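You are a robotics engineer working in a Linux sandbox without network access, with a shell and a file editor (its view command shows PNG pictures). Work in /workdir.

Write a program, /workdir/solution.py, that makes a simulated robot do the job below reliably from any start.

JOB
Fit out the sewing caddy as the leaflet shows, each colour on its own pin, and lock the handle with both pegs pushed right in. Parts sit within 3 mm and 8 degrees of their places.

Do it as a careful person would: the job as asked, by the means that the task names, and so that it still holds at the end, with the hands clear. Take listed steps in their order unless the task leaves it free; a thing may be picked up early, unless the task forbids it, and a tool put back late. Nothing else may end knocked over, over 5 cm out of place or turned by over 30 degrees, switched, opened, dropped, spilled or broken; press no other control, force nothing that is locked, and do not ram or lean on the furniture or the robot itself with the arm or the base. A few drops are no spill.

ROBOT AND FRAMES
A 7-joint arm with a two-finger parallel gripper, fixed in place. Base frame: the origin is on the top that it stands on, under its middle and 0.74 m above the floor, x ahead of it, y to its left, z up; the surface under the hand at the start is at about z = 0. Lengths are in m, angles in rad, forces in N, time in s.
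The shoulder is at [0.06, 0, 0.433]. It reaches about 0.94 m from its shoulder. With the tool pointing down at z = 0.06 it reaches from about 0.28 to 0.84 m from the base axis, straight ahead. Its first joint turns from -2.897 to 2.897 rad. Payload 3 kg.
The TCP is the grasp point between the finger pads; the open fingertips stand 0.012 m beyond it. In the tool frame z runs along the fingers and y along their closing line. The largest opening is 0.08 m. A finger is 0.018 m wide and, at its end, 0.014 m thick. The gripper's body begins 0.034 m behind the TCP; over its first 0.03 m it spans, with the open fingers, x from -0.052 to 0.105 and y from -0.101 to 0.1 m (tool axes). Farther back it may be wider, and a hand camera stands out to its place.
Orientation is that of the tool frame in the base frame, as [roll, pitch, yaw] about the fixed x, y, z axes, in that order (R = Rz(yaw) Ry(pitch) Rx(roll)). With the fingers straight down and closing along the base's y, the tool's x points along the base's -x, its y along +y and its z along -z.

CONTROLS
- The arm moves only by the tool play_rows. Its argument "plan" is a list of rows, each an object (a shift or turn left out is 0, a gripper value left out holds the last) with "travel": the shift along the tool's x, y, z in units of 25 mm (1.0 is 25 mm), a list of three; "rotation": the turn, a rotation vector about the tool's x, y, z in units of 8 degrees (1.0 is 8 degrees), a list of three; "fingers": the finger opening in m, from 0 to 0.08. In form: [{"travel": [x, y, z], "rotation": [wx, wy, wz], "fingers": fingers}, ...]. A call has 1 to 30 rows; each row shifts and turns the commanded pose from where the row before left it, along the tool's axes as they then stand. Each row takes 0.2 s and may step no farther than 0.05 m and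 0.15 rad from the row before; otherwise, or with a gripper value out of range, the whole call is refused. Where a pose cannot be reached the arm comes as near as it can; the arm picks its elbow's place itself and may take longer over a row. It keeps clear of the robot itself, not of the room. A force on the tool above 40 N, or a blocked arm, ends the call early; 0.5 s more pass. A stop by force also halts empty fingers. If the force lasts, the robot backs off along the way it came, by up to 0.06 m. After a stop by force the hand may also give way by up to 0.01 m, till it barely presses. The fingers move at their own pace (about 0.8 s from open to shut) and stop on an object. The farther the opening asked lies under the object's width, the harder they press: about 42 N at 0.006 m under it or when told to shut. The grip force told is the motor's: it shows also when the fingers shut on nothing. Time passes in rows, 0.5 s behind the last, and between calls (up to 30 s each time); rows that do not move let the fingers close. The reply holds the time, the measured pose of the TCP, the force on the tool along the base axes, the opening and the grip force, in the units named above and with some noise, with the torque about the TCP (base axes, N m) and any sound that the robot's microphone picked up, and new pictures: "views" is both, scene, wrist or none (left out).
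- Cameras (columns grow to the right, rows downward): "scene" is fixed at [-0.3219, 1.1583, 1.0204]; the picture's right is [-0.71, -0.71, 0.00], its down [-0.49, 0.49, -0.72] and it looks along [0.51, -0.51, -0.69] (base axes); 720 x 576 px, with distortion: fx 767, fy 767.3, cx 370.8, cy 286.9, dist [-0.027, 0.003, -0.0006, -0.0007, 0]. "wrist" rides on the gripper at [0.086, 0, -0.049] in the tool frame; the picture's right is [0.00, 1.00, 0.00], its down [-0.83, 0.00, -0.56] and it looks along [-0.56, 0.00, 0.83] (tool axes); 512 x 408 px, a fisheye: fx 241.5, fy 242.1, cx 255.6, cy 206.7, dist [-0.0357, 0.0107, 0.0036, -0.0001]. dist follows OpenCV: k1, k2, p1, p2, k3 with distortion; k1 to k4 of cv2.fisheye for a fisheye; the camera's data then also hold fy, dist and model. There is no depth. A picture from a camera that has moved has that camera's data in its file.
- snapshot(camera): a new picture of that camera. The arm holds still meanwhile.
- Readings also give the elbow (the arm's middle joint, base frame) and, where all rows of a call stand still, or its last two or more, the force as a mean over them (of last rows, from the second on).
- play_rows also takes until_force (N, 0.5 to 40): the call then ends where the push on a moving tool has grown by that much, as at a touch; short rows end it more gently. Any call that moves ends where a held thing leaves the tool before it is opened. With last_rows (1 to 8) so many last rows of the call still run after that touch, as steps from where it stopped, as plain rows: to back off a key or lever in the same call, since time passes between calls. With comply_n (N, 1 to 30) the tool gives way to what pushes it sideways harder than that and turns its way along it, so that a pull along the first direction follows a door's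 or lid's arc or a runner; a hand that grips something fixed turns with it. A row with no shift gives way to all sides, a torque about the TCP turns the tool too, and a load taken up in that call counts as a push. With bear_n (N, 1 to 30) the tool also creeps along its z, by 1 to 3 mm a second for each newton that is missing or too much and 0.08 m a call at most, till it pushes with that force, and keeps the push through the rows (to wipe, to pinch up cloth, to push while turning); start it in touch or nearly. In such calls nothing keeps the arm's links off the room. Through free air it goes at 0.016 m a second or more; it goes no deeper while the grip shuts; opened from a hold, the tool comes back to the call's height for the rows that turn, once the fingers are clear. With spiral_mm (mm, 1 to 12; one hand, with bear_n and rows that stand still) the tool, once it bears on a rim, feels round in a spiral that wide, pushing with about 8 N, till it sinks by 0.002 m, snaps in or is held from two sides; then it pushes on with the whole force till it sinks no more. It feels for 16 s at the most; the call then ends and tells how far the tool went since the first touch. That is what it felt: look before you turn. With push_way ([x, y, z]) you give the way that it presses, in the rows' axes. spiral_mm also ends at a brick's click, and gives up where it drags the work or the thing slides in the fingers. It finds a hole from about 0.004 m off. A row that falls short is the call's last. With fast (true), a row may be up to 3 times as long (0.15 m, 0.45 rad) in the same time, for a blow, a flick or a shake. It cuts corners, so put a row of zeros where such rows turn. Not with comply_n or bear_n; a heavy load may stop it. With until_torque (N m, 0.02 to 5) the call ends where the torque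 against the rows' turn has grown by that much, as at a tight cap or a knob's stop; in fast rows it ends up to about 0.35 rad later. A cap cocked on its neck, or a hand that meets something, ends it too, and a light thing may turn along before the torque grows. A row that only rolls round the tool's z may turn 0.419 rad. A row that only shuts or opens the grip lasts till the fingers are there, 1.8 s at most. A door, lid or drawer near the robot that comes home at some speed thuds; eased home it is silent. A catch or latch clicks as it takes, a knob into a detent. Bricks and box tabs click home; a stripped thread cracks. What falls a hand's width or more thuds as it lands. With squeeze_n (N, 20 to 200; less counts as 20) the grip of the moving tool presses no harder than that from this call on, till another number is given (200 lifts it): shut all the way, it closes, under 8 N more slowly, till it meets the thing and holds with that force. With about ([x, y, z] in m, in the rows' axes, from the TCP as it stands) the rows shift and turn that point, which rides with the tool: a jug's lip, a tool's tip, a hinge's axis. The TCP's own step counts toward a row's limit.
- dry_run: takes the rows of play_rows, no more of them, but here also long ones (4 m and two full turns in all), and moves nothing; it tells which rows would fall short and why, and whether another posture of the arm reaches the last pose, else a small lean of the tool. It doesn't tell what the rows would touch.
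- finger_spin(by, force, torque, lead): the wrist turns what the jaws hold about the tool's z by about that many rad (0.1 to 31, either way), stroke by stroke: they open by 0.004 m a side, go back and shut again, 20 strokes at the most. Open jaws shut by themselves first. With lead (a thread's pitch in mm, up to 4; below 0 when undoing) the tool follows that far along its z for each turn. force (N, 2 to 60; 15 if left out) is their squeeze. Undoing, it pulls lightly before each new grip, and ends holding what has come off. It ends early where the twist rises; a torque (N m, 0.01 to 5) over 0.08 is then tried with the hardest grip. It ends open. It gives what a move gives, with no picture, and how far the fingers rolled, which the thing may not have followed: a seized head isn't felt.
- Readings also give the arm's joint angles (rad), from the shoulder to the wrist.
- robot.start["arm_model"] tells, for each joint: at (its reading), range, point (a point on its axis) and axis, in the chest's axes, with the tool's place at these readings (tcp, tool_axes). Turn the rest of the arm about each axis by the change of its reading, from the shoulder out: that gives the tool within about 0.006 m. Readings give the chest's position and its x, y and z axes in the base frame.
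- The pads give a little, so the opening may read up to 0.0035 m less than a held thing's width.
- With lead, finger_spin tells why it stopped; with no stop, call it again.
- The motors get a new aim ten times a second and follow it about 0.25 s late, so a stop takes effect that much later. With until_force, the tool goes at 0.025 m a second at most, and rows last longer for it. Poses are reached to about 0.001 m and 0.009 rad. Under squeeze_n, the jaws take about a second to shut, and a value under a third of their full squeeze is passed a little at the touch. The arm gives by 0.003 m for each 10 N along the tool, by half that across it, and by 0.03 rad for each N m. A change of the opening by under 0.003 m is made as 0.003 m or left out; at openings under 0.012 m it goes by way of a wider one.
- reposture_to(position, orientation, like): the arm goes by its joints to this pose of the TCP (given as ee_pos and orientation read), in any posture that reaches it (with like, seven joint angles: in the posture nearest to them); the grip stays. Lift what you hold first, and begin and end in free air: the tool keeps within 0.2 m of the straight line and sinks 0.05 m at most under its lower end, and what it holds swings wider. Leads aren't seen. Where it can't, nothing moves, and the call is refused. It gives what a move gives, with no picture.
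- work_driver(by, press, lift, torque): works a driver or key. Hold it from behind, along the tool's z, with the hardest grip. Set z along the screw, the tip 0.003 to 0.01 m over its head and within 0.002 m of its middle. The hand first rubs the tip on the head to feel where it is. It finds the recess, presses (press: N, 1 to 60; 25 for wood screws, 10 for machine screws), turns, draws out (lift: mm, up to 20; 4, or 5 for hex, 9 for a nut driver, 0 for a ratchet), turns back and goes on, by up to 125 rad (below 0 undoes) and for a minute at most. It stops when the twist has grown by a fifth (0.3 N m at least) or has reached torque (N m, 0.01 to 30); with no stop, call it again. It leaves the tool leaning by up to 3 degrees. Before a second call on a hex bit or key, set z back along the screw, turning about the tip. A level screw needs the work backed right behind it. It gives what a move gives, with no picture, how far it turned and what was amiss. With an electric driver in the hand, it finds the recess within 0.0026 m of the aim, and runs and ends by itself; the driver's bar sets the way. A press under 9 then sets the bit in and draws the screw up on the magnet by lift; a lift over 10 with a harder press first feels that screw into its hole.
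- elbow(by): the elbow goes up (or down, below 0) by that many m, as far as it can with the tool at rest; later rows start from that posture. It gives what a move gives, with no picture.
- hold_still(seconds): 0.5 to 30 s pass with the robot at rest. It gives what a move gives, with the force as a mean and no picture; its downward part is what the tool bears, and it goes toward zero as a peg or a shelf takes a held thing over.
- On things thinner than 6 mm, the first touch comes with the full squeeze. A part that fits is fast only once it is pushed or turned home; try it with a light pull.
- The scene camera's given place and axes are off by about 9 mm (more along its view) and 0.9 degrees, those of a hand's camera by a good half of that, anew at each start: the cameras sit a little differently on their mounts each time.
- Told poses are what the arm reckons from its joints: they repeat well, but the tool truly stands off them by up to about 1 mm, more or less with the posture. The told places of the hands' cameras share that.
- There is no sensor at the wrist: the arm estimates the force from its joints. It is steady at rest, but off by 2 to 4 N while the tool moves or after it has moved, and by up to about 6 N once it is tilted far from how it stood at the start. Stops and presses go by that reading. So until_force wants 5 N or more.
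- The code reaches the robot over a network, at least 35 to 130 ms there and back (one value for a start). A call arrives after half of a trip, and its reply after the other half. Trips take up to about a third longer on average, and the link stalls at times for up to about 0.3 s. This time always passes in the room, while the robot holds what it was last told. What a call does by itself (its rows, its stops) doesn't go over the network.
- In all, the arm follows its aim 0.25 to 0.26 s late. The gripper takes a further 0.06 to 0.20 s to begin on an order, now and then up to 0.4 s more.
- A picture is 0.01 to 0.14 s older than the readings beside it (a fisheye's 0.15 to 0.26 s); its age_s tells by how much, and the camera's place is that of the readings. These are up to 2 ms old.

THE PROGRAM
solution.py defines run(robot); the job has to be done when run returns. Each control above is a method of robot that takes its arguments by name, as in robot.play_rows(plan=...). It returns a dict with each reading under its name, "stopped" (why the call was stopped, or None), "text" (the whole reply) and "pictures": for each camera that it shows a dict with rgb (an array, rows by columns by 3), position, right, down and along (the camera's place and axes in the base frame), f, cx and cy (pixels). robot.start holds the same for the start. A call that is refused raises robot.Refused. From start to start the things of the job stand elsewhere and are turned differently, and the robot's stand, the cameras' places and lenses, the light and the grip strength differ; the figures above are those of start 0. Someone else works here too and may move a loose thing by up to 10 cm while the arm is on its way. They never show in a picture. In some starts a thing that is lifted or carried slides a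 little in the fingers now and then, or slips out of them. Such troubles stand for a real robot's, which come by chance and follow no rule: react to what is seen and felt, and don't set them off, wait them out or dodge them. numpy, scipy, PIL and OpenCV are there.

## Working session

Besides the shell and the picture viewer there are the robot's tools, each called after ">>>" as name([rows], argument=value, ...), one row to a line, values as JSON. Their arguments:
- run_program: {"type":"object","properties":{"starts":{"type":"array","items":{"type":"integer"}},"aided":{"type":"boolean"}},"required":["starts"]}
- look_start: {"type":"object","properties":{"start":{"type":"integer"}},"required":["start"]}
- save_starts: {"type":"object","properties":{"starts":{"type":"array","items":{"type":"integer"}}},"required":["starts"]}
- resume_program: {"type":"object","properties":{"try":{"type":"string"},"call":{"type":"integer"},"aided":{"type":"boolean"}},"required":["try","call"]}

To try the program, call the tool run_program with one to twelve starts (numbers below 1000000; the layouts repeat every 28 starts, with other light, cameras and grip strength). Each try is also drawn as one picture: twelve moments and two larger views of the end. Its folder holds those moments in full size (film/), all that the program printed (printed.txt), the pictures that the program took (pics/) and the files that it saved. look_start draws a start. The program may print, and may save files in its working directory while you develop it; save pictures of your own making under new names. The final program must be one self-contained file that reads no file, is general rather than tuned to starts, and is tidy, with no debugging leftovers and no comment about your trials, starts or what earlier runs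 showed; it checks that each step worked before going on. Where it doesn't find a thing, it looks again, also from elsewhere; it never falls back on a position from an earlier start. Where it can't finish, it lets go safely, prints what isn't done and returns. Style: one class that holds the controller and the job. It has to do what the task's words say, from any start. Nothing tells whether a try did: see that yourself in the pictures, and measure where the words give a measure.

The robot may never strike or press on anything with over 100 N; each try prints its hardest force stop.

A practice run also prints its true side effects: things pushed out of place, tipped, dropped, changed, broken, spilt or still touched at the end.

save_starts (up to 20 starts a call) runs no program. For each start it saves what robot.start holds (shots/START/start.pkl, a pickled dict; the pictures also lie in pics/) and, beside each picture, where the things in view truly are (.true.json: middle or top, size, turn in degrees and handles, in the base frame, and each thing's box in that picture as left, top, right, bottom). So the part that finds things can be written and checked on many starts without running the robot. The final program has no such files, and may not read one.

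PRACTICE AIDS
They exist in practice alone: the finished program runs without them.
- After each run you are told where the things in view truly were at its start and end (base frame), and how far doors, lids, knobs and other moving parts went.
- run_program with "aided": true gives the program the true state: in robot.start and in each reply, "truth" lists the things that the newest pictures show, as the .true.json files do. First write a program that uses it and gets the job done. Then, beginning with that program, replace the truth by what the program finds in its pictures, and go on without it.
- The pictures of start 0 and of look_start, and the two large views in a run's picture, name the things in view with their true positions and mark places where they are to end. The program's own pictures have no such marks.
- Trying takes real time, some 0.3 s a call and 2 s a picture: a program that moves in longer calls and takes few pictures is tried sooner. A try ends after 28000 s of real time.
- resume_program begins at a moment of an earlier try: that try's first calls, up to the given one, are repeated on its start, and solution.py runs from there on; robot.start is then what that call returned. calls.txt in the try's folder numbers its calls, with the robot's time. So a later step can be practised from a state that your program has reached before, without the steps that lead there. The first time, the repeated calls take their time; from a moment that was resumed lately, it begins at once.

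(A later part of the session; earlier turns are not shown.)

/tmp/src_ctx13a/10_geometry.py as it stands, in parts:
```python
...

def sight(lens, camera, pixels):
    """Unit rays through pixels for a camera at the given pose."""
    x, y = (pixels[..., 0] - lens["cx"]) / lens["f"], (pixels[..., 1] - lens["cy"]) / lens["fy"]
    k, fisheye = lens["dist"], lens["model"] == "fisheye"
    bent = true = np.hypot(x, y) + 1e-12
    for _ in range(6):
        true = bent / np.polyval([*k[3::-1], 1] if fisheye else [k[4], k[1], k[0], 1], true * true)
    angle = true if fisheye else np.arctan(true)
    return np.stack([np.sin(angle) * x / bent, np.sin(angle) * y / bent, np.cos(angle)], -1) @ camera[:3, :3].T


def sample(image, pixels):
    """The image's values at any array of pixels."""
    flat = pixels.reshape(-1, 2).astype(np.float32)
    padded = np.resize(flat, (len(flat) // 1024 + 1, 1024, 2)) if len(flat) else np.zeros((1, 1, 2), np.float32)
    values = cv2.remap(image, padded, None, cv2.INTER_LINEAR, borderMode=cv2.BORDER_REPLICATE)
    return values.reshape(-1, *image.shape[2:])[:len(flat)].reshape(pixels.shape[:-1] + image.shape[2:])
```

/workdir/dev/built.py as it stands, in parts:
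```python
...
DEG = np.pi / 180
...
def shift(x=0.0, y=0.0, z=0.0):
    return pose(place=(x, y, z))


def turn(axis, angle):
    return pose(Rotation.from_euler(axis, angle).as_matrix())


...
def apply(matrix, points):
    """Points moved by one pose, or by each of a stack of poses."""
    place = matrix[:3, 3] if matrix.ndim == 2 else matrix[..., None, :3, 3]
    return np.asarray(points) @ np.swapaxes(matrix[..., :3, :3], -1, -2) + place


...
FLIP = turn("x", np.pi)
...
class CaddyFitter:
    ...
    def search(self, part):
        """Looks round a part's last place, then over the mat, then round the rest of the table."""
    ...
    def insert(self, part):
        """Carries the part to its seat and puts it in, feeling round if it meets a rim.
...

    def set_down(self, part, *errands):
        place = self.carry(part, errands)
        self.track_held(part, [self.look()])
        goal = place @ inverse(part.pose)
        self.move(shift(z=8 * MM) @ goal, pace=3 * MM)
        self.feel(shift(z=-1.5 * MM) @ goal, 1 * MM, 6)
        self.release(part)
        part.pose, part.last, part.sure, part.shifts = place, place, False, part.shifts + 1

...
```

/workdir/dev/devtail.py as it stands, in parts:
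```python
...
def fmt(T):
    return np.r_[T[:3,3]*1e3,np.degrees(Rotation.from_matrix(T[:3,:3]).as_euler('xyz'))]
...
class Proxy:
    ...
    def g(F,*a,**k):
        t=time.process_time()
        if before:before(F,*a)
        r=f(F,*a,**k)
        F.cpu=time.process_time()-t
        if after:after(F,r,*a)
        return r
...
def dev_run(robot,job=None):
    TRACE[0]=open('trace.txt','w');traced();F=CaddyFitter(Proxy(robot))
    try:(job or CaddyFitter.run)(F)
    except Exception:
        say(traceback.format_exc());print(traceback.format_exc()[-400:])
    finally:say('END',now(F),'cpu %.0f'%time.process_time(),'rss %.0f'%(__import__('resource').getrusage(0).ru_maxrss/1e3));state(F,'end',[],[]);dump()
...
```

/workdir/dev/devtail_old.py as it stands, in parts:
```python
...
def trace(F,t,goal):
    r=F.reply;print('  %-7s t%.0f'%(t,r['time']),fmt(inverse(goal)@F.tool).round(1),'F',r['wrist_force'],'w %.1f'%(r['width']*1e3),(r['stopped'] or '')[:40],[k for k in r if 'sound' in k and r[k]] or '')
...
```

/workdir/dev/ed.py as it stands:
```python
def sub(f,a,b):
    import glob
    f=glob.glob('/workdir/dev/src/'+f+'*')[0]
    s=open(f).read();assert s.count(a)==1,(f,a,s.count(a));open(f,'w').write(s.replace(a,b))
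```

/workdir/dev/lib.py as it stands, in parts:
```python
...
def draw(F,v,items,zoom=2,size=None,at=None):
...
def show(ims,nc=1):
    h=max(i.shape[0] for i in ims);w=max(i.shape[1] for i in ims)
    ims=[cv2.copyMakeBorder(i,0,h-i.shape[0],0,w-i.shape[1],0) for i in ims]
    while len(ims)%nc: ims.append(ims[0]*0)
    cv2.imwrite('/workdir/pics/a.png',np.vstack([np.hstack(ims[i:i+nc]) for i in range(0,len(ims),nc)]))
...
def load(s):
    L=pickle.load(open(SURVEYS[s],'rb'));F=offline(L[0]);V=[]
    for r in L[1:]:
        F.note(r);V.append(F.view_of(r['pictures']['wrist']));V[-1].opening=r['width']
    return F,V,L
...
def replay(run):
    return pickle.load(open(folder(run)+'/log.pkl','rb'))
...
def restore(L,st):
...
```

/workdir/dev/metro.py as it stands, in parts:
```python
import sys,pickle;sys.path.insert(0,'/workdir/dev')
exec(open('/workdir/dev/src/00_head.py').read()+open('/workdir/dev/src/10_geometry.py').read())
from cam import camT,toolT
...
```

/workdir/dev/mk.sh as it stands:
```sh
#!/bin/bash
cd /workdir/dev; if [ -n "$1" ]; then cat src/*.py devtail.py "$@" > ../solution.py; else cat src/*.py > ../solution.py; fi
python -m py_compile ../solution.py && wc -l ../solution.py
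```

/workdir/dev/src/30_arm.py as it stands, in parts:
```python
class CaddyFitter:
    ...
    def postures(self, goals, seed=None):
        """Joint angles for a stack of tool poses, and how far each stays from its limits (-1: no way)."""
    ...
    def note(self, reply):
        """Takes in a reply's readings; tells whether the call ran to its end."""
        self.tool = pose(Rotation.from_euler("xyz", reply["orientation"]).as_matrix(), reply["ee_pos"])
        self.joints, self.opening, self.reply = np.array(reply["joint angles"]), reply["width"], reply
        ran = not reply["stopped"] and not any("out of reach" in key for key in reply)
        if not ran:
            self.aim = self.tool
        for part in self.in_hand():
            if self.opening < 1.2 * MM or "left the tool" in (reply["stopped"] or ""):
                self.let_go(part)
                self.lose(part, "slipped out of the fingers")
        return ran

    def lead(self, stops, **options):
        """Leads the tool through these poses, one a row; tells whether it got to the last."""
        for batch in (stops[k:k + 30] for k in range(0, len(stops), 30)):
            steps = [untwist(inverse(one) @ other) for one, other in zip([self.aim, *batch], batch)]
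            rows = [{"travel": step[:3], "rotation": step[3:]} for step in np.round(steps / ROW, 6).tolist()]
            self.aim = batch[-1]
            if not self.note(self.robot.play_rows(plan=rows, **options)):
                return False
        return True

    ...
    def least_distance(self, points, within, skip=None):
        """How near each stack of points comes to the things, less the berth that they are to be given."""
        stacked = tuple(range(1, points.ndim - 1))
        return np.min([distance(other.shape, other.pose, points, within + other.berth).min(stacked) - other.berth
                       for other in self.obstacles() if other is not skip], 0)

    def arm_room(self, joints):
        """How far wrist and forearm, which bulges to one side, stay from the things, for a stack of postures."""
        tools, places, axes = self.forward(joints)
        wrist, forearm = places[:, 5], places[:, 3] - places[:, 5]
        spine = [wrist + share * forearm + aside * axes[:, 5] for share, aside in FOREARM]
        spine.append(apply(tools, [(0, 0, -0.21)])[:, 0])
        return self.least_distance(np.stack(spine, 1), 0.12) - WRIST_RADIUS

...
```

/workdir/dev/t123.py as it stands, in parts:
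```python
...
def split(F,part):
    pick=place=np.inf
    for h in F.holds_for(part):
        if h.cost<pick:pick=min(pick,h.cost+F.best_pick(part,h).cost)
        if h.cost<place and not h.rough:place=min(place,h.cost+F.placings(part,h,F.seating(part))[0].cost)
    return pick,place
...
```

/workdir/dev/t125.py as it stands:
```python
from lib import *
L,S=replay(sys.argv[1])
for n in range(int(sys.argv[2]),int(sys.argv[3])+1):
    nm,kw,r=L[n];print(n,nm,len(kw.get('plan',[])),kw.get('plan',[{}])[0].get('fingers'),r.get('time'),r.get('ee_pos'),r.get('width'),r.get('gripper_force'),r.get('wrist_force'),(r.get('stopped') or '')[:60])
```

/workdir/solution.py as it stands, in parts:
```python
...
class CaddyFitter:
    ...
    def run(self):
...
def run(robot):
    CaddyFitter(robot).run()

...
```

View /workdir/runs/050_start354/film.png

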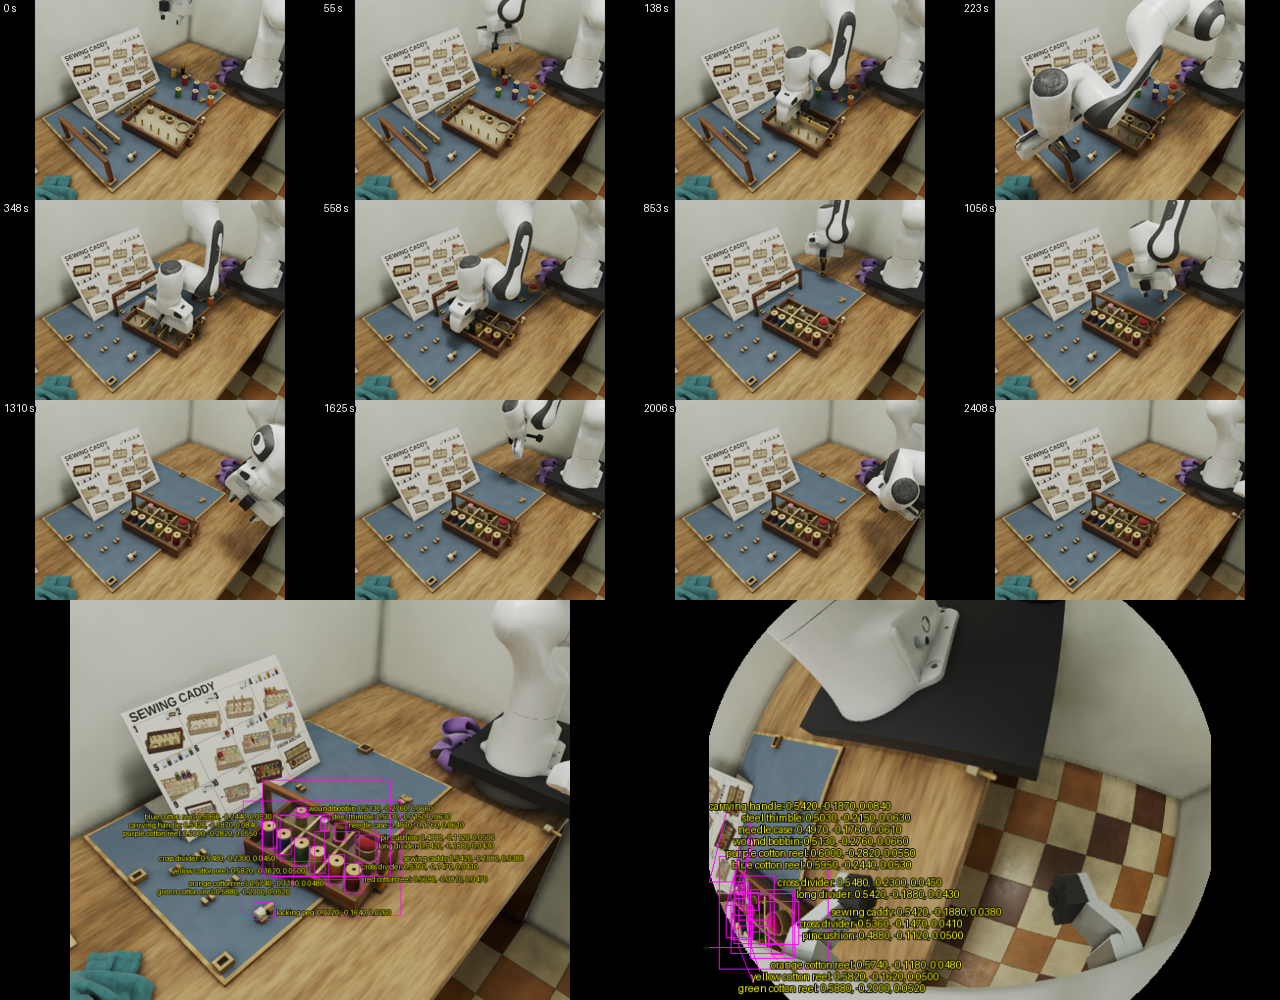

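```bash
cd /workdir/dev; cat > t134.py <<'E'
from lib import *
import re
for f in sorted(glob.glob('/workdir/runs/0[345]*_*/trace.txt')):
    txt=open(f).read().split('\n');hits=[(k,l) for k,l in enumerate(txt) if 'slipped out' in l and 'LOSE' in l]
    if not hits or not os.path.exists(f.replace('trace.txt','log.pkl')):continue
    L,S=pickle.load(open(f.replace('trace.txt','log.pkl'),'rb'))
    for k,l in hits:
        n=int(re.search(r'#(\d+)',l).group(1));s=int(re.search(r' s(\d+)',l).group(1));i=S[s]['items'][0]
        nxt=[st['things'][i]['pose'] for st in S[s+1:] if st['tag']=='find' and st['things'][i]['pose'] is not None]
        r=L[n][2];p=np.array(r['ee_pos']);p0=np.array(L[n-1][2].get('ee_pos',p))
        tk=max(st['call'] for st in S[:s] if st['tag']=='take');g=[m for m in range(tk,n+1) if L[m][0]=='play_rows' and L[m][1]['plan'][0].get('fingers')==0]
        print(f.split('/')[3],l.split('LOSE ')[1].split(' slip')[0].ljust(14),L[n][0][:6],'dt %.0f'%(r['time']-L[g[0]][2]['time'] if g else -1),'from',(p0*1e3).round().astype(int),'at',(p*1e3).round().astype(int),'->',(nxt[0][:3,3]*1e3).round().astype(int) if nxt else None,'d %.0f'%(norm((nxt[0][:3,3]-p)[:2])*1e3) if nxt else '',flush=True)
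E
OMP_NUM_THREADS=1 timeout 570 python t134.py | sed 's/  */ /g'
```

```text
041_start298 cross divider play_r dt 2 from [ 774 -306 43] at [ 775 -306 66] -> [ 775 -321 9] d 15
041_start298 cross divider play_r dt 2 from [ 775 -303 42] at [ 775 -303 70] -> [ 775 -318 9] d 15
041_start300 red reel play_r dt 2 from [ 157 -325 52] at [ 157 -325 79] -> [ 156 -325 61] d 1
041_start300 thimble repost dt 9 from [ 775 -201 84] at [ 775 -201 84] -> [ 738 -264 18] d 73
041_start300 thimble play_r dt 12 from [ 780 -201 90] at [ 780 -200 48] -> [ 780 -198 9] d 2
041_start300 handle repost dt 10 from [ 430 -403 240] at [ 438 -275 242] -> [ 481 -335 51] d 73
041_start305 yellow reel play_r dt 8 from [ 245 -391 88] at [ 244 -390 211] -> [ 244 -391 9] d 1
041_start305 purple reel play_r dt 7 from [ 289 -389 87] at [ 288 -388 183] -> [ 289 -387 61] d 1
047_start331 bobbin repost dt 12 from [ 178 -289 180] at [ 742 -349 181] -> [ 738 -345 21] d 5
047_start371 cross divider play_r dt 2 from [392 624 42] at [392 625 66] -> [376 624 9] d 16
047_start371 thimble play_r dt 7 from [395 -39 51] at [394 -39 143] -> [ 386 -116 23] d 78
047_start376 blue reel play_r dt 3 from [288 225 52] at [288 224 83] -> [287 224 61] d 1
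047_start376 purple reel play_r dt 7 from [296 297 88] at [296 296 151] -> [295 298 9] d 1
047_start376 purple reel play_r dt 6 from [296 355 88] at [296 355 151] -> [315 285 23] d 72
048_start343 long divider play_r dt 7 from [428 350 79] at [428 350 149] -> [426 349 25] d 2
048_start348 thimble repost dt 7 from [302 328 90] at [302 329 89] -> [301 327 31] d 2
048_start398 orange reel repost dt 9 from [ 275 -312 150] at [ 370 -305 150] -> [ 360 -307 9] d 10
048_start398 purple reel play_r dt 6 from [ 279 -205 88] at [ 280 -204 150] -> [ 279 -206 61] d 2
049_start343 long divider play_r dt 2 from [409 234 24] at [409 235 45] -> [418 351 11] d 117
050_start336 cross divider play_r dt 2 from [313 772 43] at [313 772 66] -> [370 776 8] d 57
050_start347 yellow reel play_r dt 2 from [438 224 51] at [438 224 78] -> [438 225 61] d 1
050_start354 peg repost dt 9 from [393 -83 120] at [ 394 -104 120] -> [188 -4 4] d 229
050_start366 cross divider repost dt 10 from [ 764 -306 151] at [ 732 -305 149] -> [ 750 -318 19] d 22
050_start366 purple reel play_r dt 7 from [ 280 -390 88] at [ 280 -390 150] -> [ 278 -389 61] d 2
```

```bash
cd /workdir/dev; cat > t135.py <<'E'
from lib import *
L,S=replay('050_354');F,V,(p,)=restore(L,S[203]);print(fmt(p.pose),F.limits)
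ims=[draw(F,v,[p],1) for v in V];show(ims,2)
c=apply(p.pose,(0,0,.032));print(c)
res=[]
for tilt in range(0,91,10):
    G=np.array([shift(*c)@turn('z',a*DEG)@turn('y',tilt*DEG)@FLIP@turn('z',r*DEG)@shift(z=-.007) for a in range(0,360,15) for r in (0,180)])
    j,m=F.postures(G);ok=m>0.02
    pal=F.least_distance(apply(G,F.palm_points),.02,p);arm=F.arm_room(j)
    print(tilt,[(k//2*15,k%2*180,int(pal[k]*1e3),int(arm[k]*1e3)) for k in np.flatnonzero(ok)][:14])
E
OMP_NUM_THREADS=1 python t135.py
```

```text
[125.98 104.42   4.61  -3.06  82.28  77.82] [[-2.86  2.86]
 [-1.73  1.73]
 [-2.86  2.86]
 [ 0.47  3.04]
 [-2.86  2.86]
 [-0.58  3.12]
 [-3.65  2.08]]
[0.13 0.14 0.01]
0 []
10 [(np.int64(45), np.int64(0), -17, -53), (np.int64(45), np.int64(180), -17, -53), (np.int64(60), np.int64(0), -17, -53), (np.int64(60), np.int64(180), -17, -53), (np.int64(75), np.int64(0), -17, -54), (np.int64(75), np.int64(180), -17, -54)]
20 [(np.int64(0), np.int64(0), -16, -42), (np.int64(0), np.int64(180), -15, -42), (np.int64(15), np.int64(0), -17, -28), (np.int64(15), np.int64(180), -17, -28), (np.int64(30), np.int64(0), -17, -18), (np.int64(30), np.int64(180), -17, -18), (np.int64(45), np.int64(0), -17, -14), (np.int64(45), np.int64(180), -17, -14), (np.int64(60), np.int64(0), -17, -13), (np.int64(60), np.int64(180), -17, -13), (np.int64(75), np.int64(0), -17, -15), (np.int64(75), np.int64(180), -17, -15), (np.int64(90), np.int64(0), -17, -23), (np.int64(90), np.int64(180), -17, -22)]
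30 [(np.int64(0), np.int64(0), -15, -12), (np.int64(0), np.int64(180), -7, -12), (np.int64(15), np.int64(0), -15, 5), (np.int64(15), np.int64(180), -12, 5), (np.int64(30), np.int64(0), -16, 18), (np.int64(30), np.int64(180), -15, 18), (np.int64(45), np.int64(0), -16, 26), (np.int64(45), np.int64(180), -15, 26), (np.int64(60), np.int64(0), -16, 27), (np.int64(60), np.int64(180), -15, 27), (np.int64(75), np.int64(0), -16, 23), (np.int64(75), np.int64(180), -15, 23), (np.int64(90), np.int64(0), -16, 14), (np.int64(90), np.int64(180), -16, 15)]
40 [(np.int64(0), np.int64(0), -17, 18), (np.int64(0), np.int64(180), -2, 18), (np.int64(15), np.int64(0), -17, 36), (np.int64(15), np.int64(180), -3, 36), (np.int64(30), np.int64(0), -17, 50), (np.int64(30), np.int64(180), -11, 50), (np.int64(45), np.int64(0), -17, 49), (np.int64(45), np.int64(180), -16, 49), (np.int64(60), np.int64(0), -17, 36), (np.int64(60), np.int64(180), -16, 36), (np.int64(75), np.int64(0), -17, 30), (np.int64(75), np.int64(180), -16, 30), (np.int64(90), np.int64(0), -17, 31), (np.int64(90), np.int64(180), -16, 31)]
50 [(np.int64(0), np.int64(0), -24, 53), (np.int64(0), np.int64(180), 0, 54), (np.int64(15), np.int64(0), -24, 57), (np.int64(15), np.int64(180), 0, 57), (np.int64(30), np.int64(0), -24, 57), (np.int64(30), np.int64(180), -4, 57), (np.int64(45), np.int64(0), -24, 55), (np.int64(45), np.int64(180), -10, 55), (np.int64(60), np.int64(0), -24, 40), (np.int64(60), np.int64(180), -11, 40), (np.int64(75), np.int64(0), -24, 33), (np.int64(75), np.int64(180), -17, 33), (np.int64(90), np.int64(0), -24, 34), (np.int64(90), np.int64(180), -17, 34)]
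60 [(np.int64(0), np.int64(0), -24, 55), (np.int64(0), np.int64(180), -10, 55), (np.int64(15), np.int64(0), -24, 56), (np.int64(15), np.int64(180), -10, 56), (np.int64(30), np.int64(0), -24, 56), (np.int64(30), np.int64(180), -10, 56), (np.int64(45), np.int64(0), -24, 56), (np.int64(45), np.int64(180), -10, 56), (np.int64(60), np.int64(0), -24, 48), (np.int64(60), np.int64(180), -10, 48), (np.int64(75), np.int64(0), -24, 44), (np.int64(75), np.int64(180), -13, 44), (np.int64(90), np.int64(0), -24, 45), (np.int64(90), np.int64(180), -16, 45)]
70 [(np.int64(0), np.int64(0), -23, 21), (np.int64(0), np.int64(180), -22, 21), (np.int64(15), np.int64(0), -23, 21), (np.int64(15), np.int64(180), -22, 21), (np.int64(30), np.int64(0), -23, 21), (np.int64(30), np.int64(180), -22, 21), (np.int64(45), np.int64(0), -23, 21), (np.int64(45), np.int64(180), -22, 21), (np.int64(60), np.int64(0), -23, 21), (np.int64(60), np.int64(180), -22, 21), (np.int64(75), np.int64(0), -23, 21), (np.int64(75), np.int64(180), -22, 21), (np.int64(90), np.int64(0), -23, 21), (np.int64(90), np.int64(180), -22, 21)]
80 [(np.int64(0), np.int64(0), -24, -14), (np.int64(0), np.int64(180), -24, -14), (np.int64(15), np.int64(0), -24, -14), (np.int64(15), np.int64(180), -24, -14), (np.int64(30), np.int64(0), -24, -14), (np.int64(30), np.int64(180), -24, -14), (np.int64(45), np.int64(0), -24, -14), (np.int64(45), np.int64(180), -24, -14), (np.int64(60), np.int64(0), -24, -14), (np.int64(60), np.int64(180), -24, -14), (np.int64(75), np.int64(0), -24, -14), (np.int64(75), np.int64(180), -24, -14), (np.int64(90), np.int64(0), -24, -14), (np.int64(90), np.int64(180), -24, -14)]
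90 [(np.int64(0), np.int64(0), -23, -52), (np.int64(0), np.int64(180), -24, -52), (np.int64(15), np.int64(0), -23, -52), (np.int64(15), np.int64(180), -24, -52), (np.int64(30), np.int64(0), -23, -52), (np.int64(30), np.int64(180), -24, -52), (np.int64(45), np.int64(0), -23, -52), (np.int64(45), np.int64(180), -24, -52), (np.int64(60), np.int64(0), -23, -52), (np.int64(60), np.int64(180), -24, -52), (np.int64(75), np.int64(0), -23, -52), (np.int64(75), np.int64(180), -24, -52), (np.int64(90), np.int64(0), -23, -52), (np.int64(90), np.int64(180), -24, -52)]
```

View /workdir/pics/a.png

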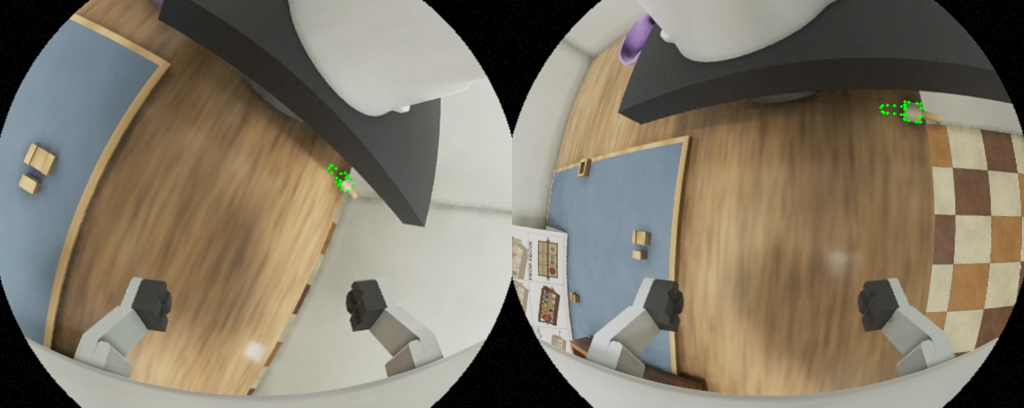

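```bash
cd /workdir/dev; grep -A1 "found s" ../runs/050_start354/trace.txt | grep "peg 0\.[1-9]" | cut -c1-100; OMP_NUM_THREADS=1 python t125.py 050_354 414 427 | cut -c1-200; python - <<'E'
import sys;sys.path.insert(0,'/workdir/dev')
from lib import *
L,S=replay('050_354')
for n in (424,425):print(L[n][1] if n==425 else '',L[n][2]['text'][:900])
E
```

```text
      peg 0.57 err[-336.5   79.3  -17.2] tilt 93/7
      peg 0.24 err[-554.1  164.1  -21.6] tilt 90/7
      peg 0.30 err[-592.9  288.   -18.7] tilt 82/7
      peg 0.39 err[-588.6  311.   -17.5] tilt 91/7
      peg 0.42 err[-588.7  310.9  -17.8] tilt 92/7
      peg 0.40 err[-588.6  310.8  -17.5] tilt 92/7
      peg 0.44 err[-588.7  310.9  -16.8] tilt 92/7
      peg 0.41 err[-588.5  311.   -17.7] tilt 93/7
      peg 0.43 err[-588.7  311.   -17.7] tilt 92/7
      peg 0.40 err[-588.8  310.9  -17.8] tilt 92/7
414 play_rows 2 None 1067.7 [0.3579, -0.0334, 0.1132] 0.0801 0.0 [-3.3, 1.5, 1.4] 
415 play_rows 1 0.0148 1099.2 [0.3579, -0.0334, 0.1132] 0.015 0.0 [-3.3, 1.5, 1.5] 
416 play_rows 1 None 1101.8 [0.3574, -0.0336, 0.1197] 0.015 0.1 [-3.0, 1.4, -0.5] 
417 reposture_to 0 None 1105.1 [0.3909, -0.0832, 0.12] 0.015 0.1 [-4.1, 2.2, -0.3] 
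418 play_rows 4 None 1106.5 [0.3902, -0.0827, 0.0811] 0.015 0.1 [-0.6, 2.3, 1.3] 
419 play_rows 2 None 1107.6 [0.3901, -0.0828, 0.0811] 0.015 0.1 [-0.7, 2.2, 1.1] 
420 play_rows 3 None 1109.0 [0.392, -0.0827, 0.0485] 0.015 0.0 [-1.5, 1.7, 0.3] 
421 play_rows 19 None 1113.5 [0.3931, -0.0821, 0.0165] 0.015 0.0 [-0.5, 0.0, 3.6] 
422 play_rows 1 0.0 1114.7 [0.3931, -0.0821, 0.0165] 0.0064 20.6 [-0.4, 0.1, 3.6] 
423 play_rows 13 None 1118.0 [0.3931, -0.0825, 0.0532] 0.0064 21.2 [-2.1, 0.3, 0.4] 
424 play_rows 3 None 1121.9 [0.3926, -0.0827, 0.1205] 0.0064 21.1 [-0.3, 0.5, -1.5] 
425 reposture_to 0 None 1124.1 [0.3938, -0.1036, 0.1202] 0.0 16.6 [-2.0, -0.8, 0.6] the held thing left the tool; the commanded pose is now the 
426 play_rows 1 0.007 1125.2 [0.3937, -0.1036, 0.12] 0.0059 0.0 [-2.0, -0.9, 0.6] 
427 play_rows 12 None 1128.2 [0.392, -0.1034, 0.1601] 0.0059 0.0 [0.5, -0.4, 0.9] 
 time: 1121.9
ee_pos: [0.3926, -0.0827, 0.1205]
orientation: [3.14, -0.047, 0.337]
wrist_force: [-0.3, 0.5, -1.5]
torque: [-0.1, -0.05, -0.06]
width: 0.0064
gripper_force: 21.1
joint angles: [-0.449, 0.321, 0.021, 2.815, -0.693, -0.038, -3.213]
elbow: [0.2211, -0.0758, 0.7071]
joints allow a turn about the tool's z of: [6.283, -0.873]
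chest position: [-0.0, 0.0, 0.4331]
chest axes: [[1.0, 0.0, 0.0], [0.0, 1.0, 0.0], [0.0, 0.0, 1.0]]
{'position': [np.float64(0.3338906760780359), np.float64(-0.29242940275697965), np.float64(0.12)], 'like': [np.float64(-0.8156401438174747), np.float64(0.3607512386950925), np.float64(-0.0021007809158135314), np.float64(2.67193219366205), np.float64(-0.00038954964081177647), np.float64(0.10853105452896822), np.float64(1.2800076649121668)], 'orientation': [np.float64(3.141486283426829), np.float64(0.0008604559910925236), np.float64(1.0443937188158499)]} time: 1124.1
ee_pos: [0.3938, -0.1036, 0.1202]
orientation: [-3.135, -0.04, -0.174]
wrist_force: [-2.0, -0.8, 0.6]
torque: [0.07, -0.18, 0.03]
width: 0.0
gripper_force: 16.6
joint angles: [-0.464, 0.325, 0.0, 2.803, -0.644, -0.03, -2.786]
elbow: [0.22, -0.0799, 0.7059]
chest position: [-0.0, 0.0, 0.4331]
chest axes: [[1.0, 0.0, 0.0], [0.0, 1.0, 0.0], [0.0, 0.0, 1.0]]
heard: thud
stopped: the held thing left the tool; the commanded pose is now the measured one
```

```bash
cd /workdir/runs; for d in 047_* 048_* 050_*; do echo -n "$d takes $(grep -c '^  take' $d/trace.txt): "; grep '^  set_down' $d/trace.txt | sed 's/  set_down //; s/ #.*//' | sort | uniq -c | awk '{printf "%s ", $0}' | tr -s ' '; echo -n " | presses: "; grep '^  press' $d/trace.txt | sed 's/  press //; s/ #.*//' | sort | uniq -c | awk '{printf "%s ", $0}'| tr -s ' '; echo; done; grep -h "LOSE\|FAIL" 050_start3{47,55,61,36,44,62,66}/trace.txt | cut -c1-120
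```

```text
047_start301 takes 17:  1 handle  | presses:  2 peg 
047_start304 takes 21:  2 blue reel 1 handle 1 peg  | presses:  2 peg 
047_start307 takes 18:  1 handle 1 peg  | presses:  2 peg 
047_start331 takes 22:  1 bobbin 1 handle 1 needle case 1 peg 2 thimble  | presses:  2 peg 
047_start342 takes 19:  1 handle 1 needle case 1 peg  | presses:  2 peg 
047_start358 takes 19:  1 handle 2 peg  | presses:  2 peg 
047_start371 takes 22:  1 handle 1 peg 3 thimble  | presses:  2 peg 
047_start376 takes 27:  1 handle 5 peg 2 thimble  | presses:  1 bobbin 1 peg 
048_start315 takes 20:  1 handle 1 peg 1 thimble  | presses:  2 peg 2 pincushion 
048_start328 takes 20:  1 handle 1 peg 2 thimble  | presses:  2 peg 
048_start343 takes 1:  | presses: 
048_start345 takes 17:  1 handle  | presses:  2 peg 
048_start348 takes 23:  1 handle 1 peg 4 thimble  | presses:  2 peg 
048_start350 takes 21:  1 green reel 1 handle 1 peg  | presses:  2 peg 1 pincushion 
048_start376 takes 20:  1 handle 1 peg 2 thimble  | presses:  2 peg 
048_start398 takes 21:  1 handle 1 peg  | presses:  2 peg 1 pincushion 
050_start336 takes 19:  1 handle 1 peg  | presses:  2 peg 
050_start344 takes 17:  1 handle  | presses:  1 needle case 2 peg 1 red reel 
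050_start347 takes 21:  1 handle 1 peg 1 thimble  | presses:  2 peg 
050_start354 takes 16:  1 handle 1 peg  | presses: 
050_start355 takes 19:  1 handle 1 thimble  | presses:  2 peg 1 thimble 
050_start361 takes 19:  1 handle 2 peg  | presses:  2 peg 
050_start362 takes 21:  1 handle 1 peg 2 thimble  | presses:  2 peg 1 pincushion 
050_start366 takes 21:  1 cross divider 1 handle 1 peg  | presses:  2 peg 
    LOSE yellow reel slipped out of the fingers #188 t480 s64
    LOSE pincushion is not where it had been #287 t709 s110
    LOSE orange reel is not where it had been #158 t417 s54
    LOSE cross divider slipped out of the fingers #121 t310 s34
    LOSE bobbin did not come between the fingers #434 t1193 s158
    LOSE cross divider slipped out of the fingers #120 t309 s35
    LOSE purple reel slipped out of the fingers #296 t748 s109
```

```bash
cd /workdir/dev; ./mk.sh; sed -n '325,345p' ../solution.py; python -m pyflakes ../solution.py 2>&1 | head; awk 'length>120' ../solution.py | head; grep -n -B2 "^    # ----" ../solution.py | grep -v "^--" | cut -c1-110; python - <<'E'
import ast,re
src=open('/workdir/solution.py').read();t=ast.parse(src)
names=[n.name for n in ast.walk(t) if isinstance(n,ast.FunctionDef)]+[x.id for n in t.body if isinstance(n,ast.Assign) for tg in n.targets for x in ast.walk(tg) if isinstance(x,ast.Name)]
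print([n for n in names if len(re.findall(r'\b'+n+r'\b',src))<2])
print([n.name for n in ast.walk(t) if isinstance(n,ast.FunctionDef) and not ast.get_docstring(n) and n.end_lineno-n.lineno>7])
E
```

```text
1789 ../solution.py
def ridges(plan):
    """What stands out as narrow in a ground plan."""
    return plan - cv2.GaussianBlur(plan, (0, 0), 2.5)


def grain_of(light):
    """How clearly an edge runs through each pixel, as the cosine and sine of twice its direction."""
    dx, dy = (cv2.Sobel(np.log(light + 0.02), -1, *order, scale=1 / 8) for order in ((1, 0), (0, 1)))
    xx, yy, xy = (dx * dx).sum(2), (dy * dy).sum(2), (dx * dy).sum(2)
    return cv2.GaussianBlur(np.dstack([yy - xx, -2 * xy]) / (xx + yy + 0.01)[..., None], (0, 0), 1.2)


# ---------------------------------------------------------------- settings

def slack(across, up, tilt, spin):
    """How far a fit may move a thing (mm and degrees), along and about the axes that it is told in."""
    return np.array([across * MM, across * MM, up * MM, tilt * DEG, tilt * DEG, spin * DEG])


SIDES = (1, -1)
SPINS = np.array([turn("z", angle) for angle in np.arange(0, 360, 15) * DEG])
python3.13: No module named pyflakes
606-        self.mount = self.told_mount = inverse(self.tool) @ told_camera(robot.start["pictures"]["wrist"])
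607-
608:    # ------------------------------------------------------------ kinematics
648-        return joints, np.where(norm(error, axis=1) < 1 * MM, margin, -1)
649-
650:    # ------------------------------------------------------------ moving
768-        require(self.reach(goal, joints), "there is no clear way for the arm")
769-
770:    # ------------------------------------------------------------ clearance
819-                                   30 * np.maximum(0.35 - margin, 0) ** 2 + 4 * (margin < 0.08), np.inf)
820-        return cost + self.whim * self.dice.random(len(cost)), joints
821:    # ------------------------------------------------------------ seeing
927-            self.mount = self.mount @ twist(steps[-1])
928-
929:    # ------------------------------------------------------------ finding
1215-        return self.agreement(item, views, by_edges=by_edges)[0]
1216-
1217:    # ------------------------------------------------------------ looking round
1311-        self.follow_caddy()
1312-
1313:    # ------------------------------------------------------------ planning
1506-        steps = ways * np.maximum(lengths, 0)[:, None]
1507-        return min(((self.shove_cost(step, part), step) for step in steps), key=lambda pair: pair[0])
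1508:    # ------------------------------------------------------------ handling
1662-        part.last = part.pose
1663-
1664:    # ------------------------------------------------------------ the job
['sight', '__init__']
['part', '__init__', 'run']
```

```bash
cd /workdir/dev; python - <<'E'
import re
s=open('src/10_geometry.py').read()
a=s.index('def sight(');b=s.index('def sample(')
open('lib.py','a').write(s[a:b].rstrip()+'\n')
open('src/10_geometry.py','w').write(s[:a]+s[b:])
for f in ('30_arm','50_plan'):
    p=f'src/{f}.py';t=open(p).read().rstrip('\n')+'\n\n';open(p,'w').write(t)
E
python ed2.py <<'E'
sub('20_','''    how far the TCP stays behind that point, and the hand's roll about the part's x.
''','''    how far the TCP stays behind that point, and the hand's roll about the part's x. Rescues are
    further holds for a part that does not stand upright.
''')
sub('00_','''Hold = namedtuple(''','''# A hold is the tool's pose in a part's frame. The closing jaws move the part by `rock` and open wider by
# `play` for that. A rough hold is good for shifting the part, but not for seating it.
Hold = namedtuple(''')
sub('00_','''Errand = namedtuple(''','''# An errand brings a part to any one of its places, the last `entry` of the way along the part's z.
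Errand = namedtuple(''')
sub('15_','''ROW = np.repeat''','''# Moving: a row's units, the arm's give for each newton, its build, and the levels and sidesteps of its detours.
ROW = np.repeat''')
sub('15_','''GAMMA = 1.6''','''# Seeing: the grids that are searched, the agreement at which a thing counts as found, and the slack of the fits.
GAMMA = 1.6''')
sub('15_','''ATTEMPTS = 12''','''# Handling: room for the fingers, the tried leans and spots, and the offsets for feeling into a seat.
ATTEMPTS = 12''')
sub('70_','''    def run(self):
''','''    def run(self):
        """Does the job. The handle goes on only once all that lies under it has been looked over."""
''')
E
./mk.sh; awk 'length>120' ../solution.py; sed -n 1,30p ../solution.py; sed -n '/^# -* settings/,/^# -* the things/p' ../solution.py | head -60
```

```text
1788 ../solution.py
"""Fits out the sewing caddy.

Every thing is modelled as boxes and turned pieces. The models are found in the pictures by
colour and outline, fitted to the edges there, and used to pick grasps that clear the rest.
"""
from collections import namedtuple
from contextlib import contextmanager, suppress
from itertools import product
from types import SimpleNamespace

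import cv2
import numpy as np
from numpy.linalg import norm
from scipy.spatial.transform import Rotation

MM = 0.001
DEG = np.pi / 180
UP = np.array([0.0, 0.0, 1.0])

Shape = namedtuple("Shape", "boxes cones lathes drums colours middle radius")
# A hold is the tool's pose in a part's frame. The closing jaws move the part by `rock` and open wider by
# `play` for that. A rough hold is good for shifting the part, but not for seating it.
Hold = namedtuple("Hold", "cost pose width rock play rough", defaults=[np.eye(4), 0, False])
Exit = namedtuple("Exit", "level cost pose joints")
Way = namedtuple("Way", "cost where first joints opening")
# An errand brings a part to any one of its places, the last `entry` of the way along the part's z.
Errand = namedtuple("Errand", "cost places entry extra", defaults=[0, 0])
Plan = namedtuple("Plan", "cost hold pick errand")


# ---------------------------------------------------------------- settings

def slack(across, up, tilt, spin):
    """How far a fit may move a thing (mm and degrees), along and about the axes that it is told in."""
    return np.array([across * MM, across * MM, up * MM, tilt * DEG, tilt * DEG, spin * DEG])


SIDES = (1, -1)
SPINS = np.array([turn("z", angle) for angle in np.arange(0, 360, 15) * DEG])
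FINE_SPINS = np.array([turn("z", angle * DEG) for angle in (0, 5, -5)])
HALF_TURNS = SPINS[::12]
FLIP = turn("x", np.pi)

# Moving: a row's units, the arm's give for each newton, its build, and the levels and sidesteps of its detours.
ROW = np.repeat([25 * MM, 8 * DEG], 3)
GIVE = 0.3 * MM
STRETCHED_ELBOW, TWISTED_ARM = 0.47, 1.5
WRIST_RADIUS, ELBOW_RADIUS = 0.062, 0.085
FOREARM = [(0, -0.04), (0, 0.02), (0, 0.078), (0.25, 0), (0.22, 0.06), (0.5, 0.01)]
HUB = np.array([0.4, 0, 0])
HIGH_POSTURE = np.array([np.nan, -0.4, 0, 2.6, 0, 0.95, np.nan])
DETOURS = list(product(np.arange(0.09, 0.37, 0.03), np.array([(0, 0), (0.05, 0), (0, 0.05), (0, 0.12), (0.15, 0)])))
ROOM = 22 * MM

# Seeing: the grids that are searched, the agreement at which a thing counts as found, and the slack of the fits.
GAMMA = 1.6
GAZE = shift(0.086, 0, -0.048) @ turn("y", -20 * DEG)
DISC = 1.15 * np.array([(x, y, 0) for x, y in product(np.linspace(-1, 1, 21), repeat=2) if np.hypot(x, y) < 1.01])
SQUARE = np.array(list(product(range(-3, 4), range(-3, 4), [0]))) * MM
CUBE = np.array(list(product(range(-3, 4), range(-3, 4), (-1.5, 0, 1.5)))) * MM
CELL = 6 * MM
GROUND = np.arange(-0.4, 1.2, CELL), np.arange(-1.1, 1.1, CELL)
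ATTITUDES = [UP, -UP, *SPINS[:, :3, 0], *(SPINS[::3] @ turn("y", 35 * DEG))[:, :3, 2]]
SEEN, SURE = 0.22, 0.42
FIXED = slack(1e-3, 1e-3, 1e-3, 1e-3)
LOOSE = slack(3, 1.5, 10, 10)
RESTING = slack(1, 0.3, 0.3, 1)
STEADY = slack(1.5, 0.3, 0.15, 0.5)
IN_HAND = np.array([0.1 * MM, 0.4 * MM, 0.1 * MM, 0.3 * DEG, 1.5 * DEG, 0.3 * DEG])

# What is looked at on the mat (mm), from how far (mm), from which side and how far off the vertical (degrees).
TOUR = [((-280, -130), 270, 0, 25), ((-260, -150), 250, -90, 20), ((-30, -140), 240, 180, 20),
        ((0, -140), 250, -90, 20), ((0, -140), 240, 70, 12), ((30, -140), 240, 0, 20), ((200, -270), 250, 135, 10),
        ((290, -100), 260, 180, 25), ((290, -90), 260, -90, 20), ((340, -110), 230, 60, 15)]
OUTSKIRTS = np.array([(480, -60, 20), (60, -380, 20), (-260, -380, 20), (0, -140, 20), (400, 150, 20)]) * MM
TOUR_OPENINGS = [0.08, 0.08, 0.05, 0.03, 0.015, 0.065, 0.08, 0.08, 0.08, 0.08]

# Handling: room for the fingers, the tried leans and spots, and the offsets for feeling into a seat.
ATTEMPTS = 12
PLAY = 7 * MM
HOVER, RETREAT, BERTH = 65 * MM, 40 * MM, 10 * MM
LEANS = np.union1d(np.arange(-140, 141, 10), [-135, -45, 45, 135]) * DEG
ROCKS = np.array([shift(z=4 * MM) @ turn("x", angle * DEG) @ shift(z=-4 * MM) for angle in (0, 6.5, -6.5)])
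SPOTS = np.array([shift(x * MM, y * MM, 9 * MM) for x in range(-320, 321, 20) for y in range(-225, 40, 20)])
FARTHEST_SHOVE = 45 * MM
HOPELESS = 50
SWIRL = np.array([(np.cos(0.8 * k), np.sin(0.8 * k)) for k in range(24)]) * np.linspace(0.3, 1.8, 24)[:, None] * MM
PROBES = np.array([(0, 0), (0, 0), (1.3, 0), (-1.3, 0), (0, 1.2), (0, -1.2), (2.6, 0), (-2.6, 0)]) * MM
```

```bash
cd /workdir/dev; cp -r src /tmp/src_ctx13b; cp ../solution.py /tmp/plain_051.py; python -c "print([(n,n%28) for n in range(1000,1008)])"
```

```text
[(1000, 20), (1001, 21), (1002, 22), (1003, 23), (1004, 24), (1005, 25), (1006, 26), (1007, 27)]
```

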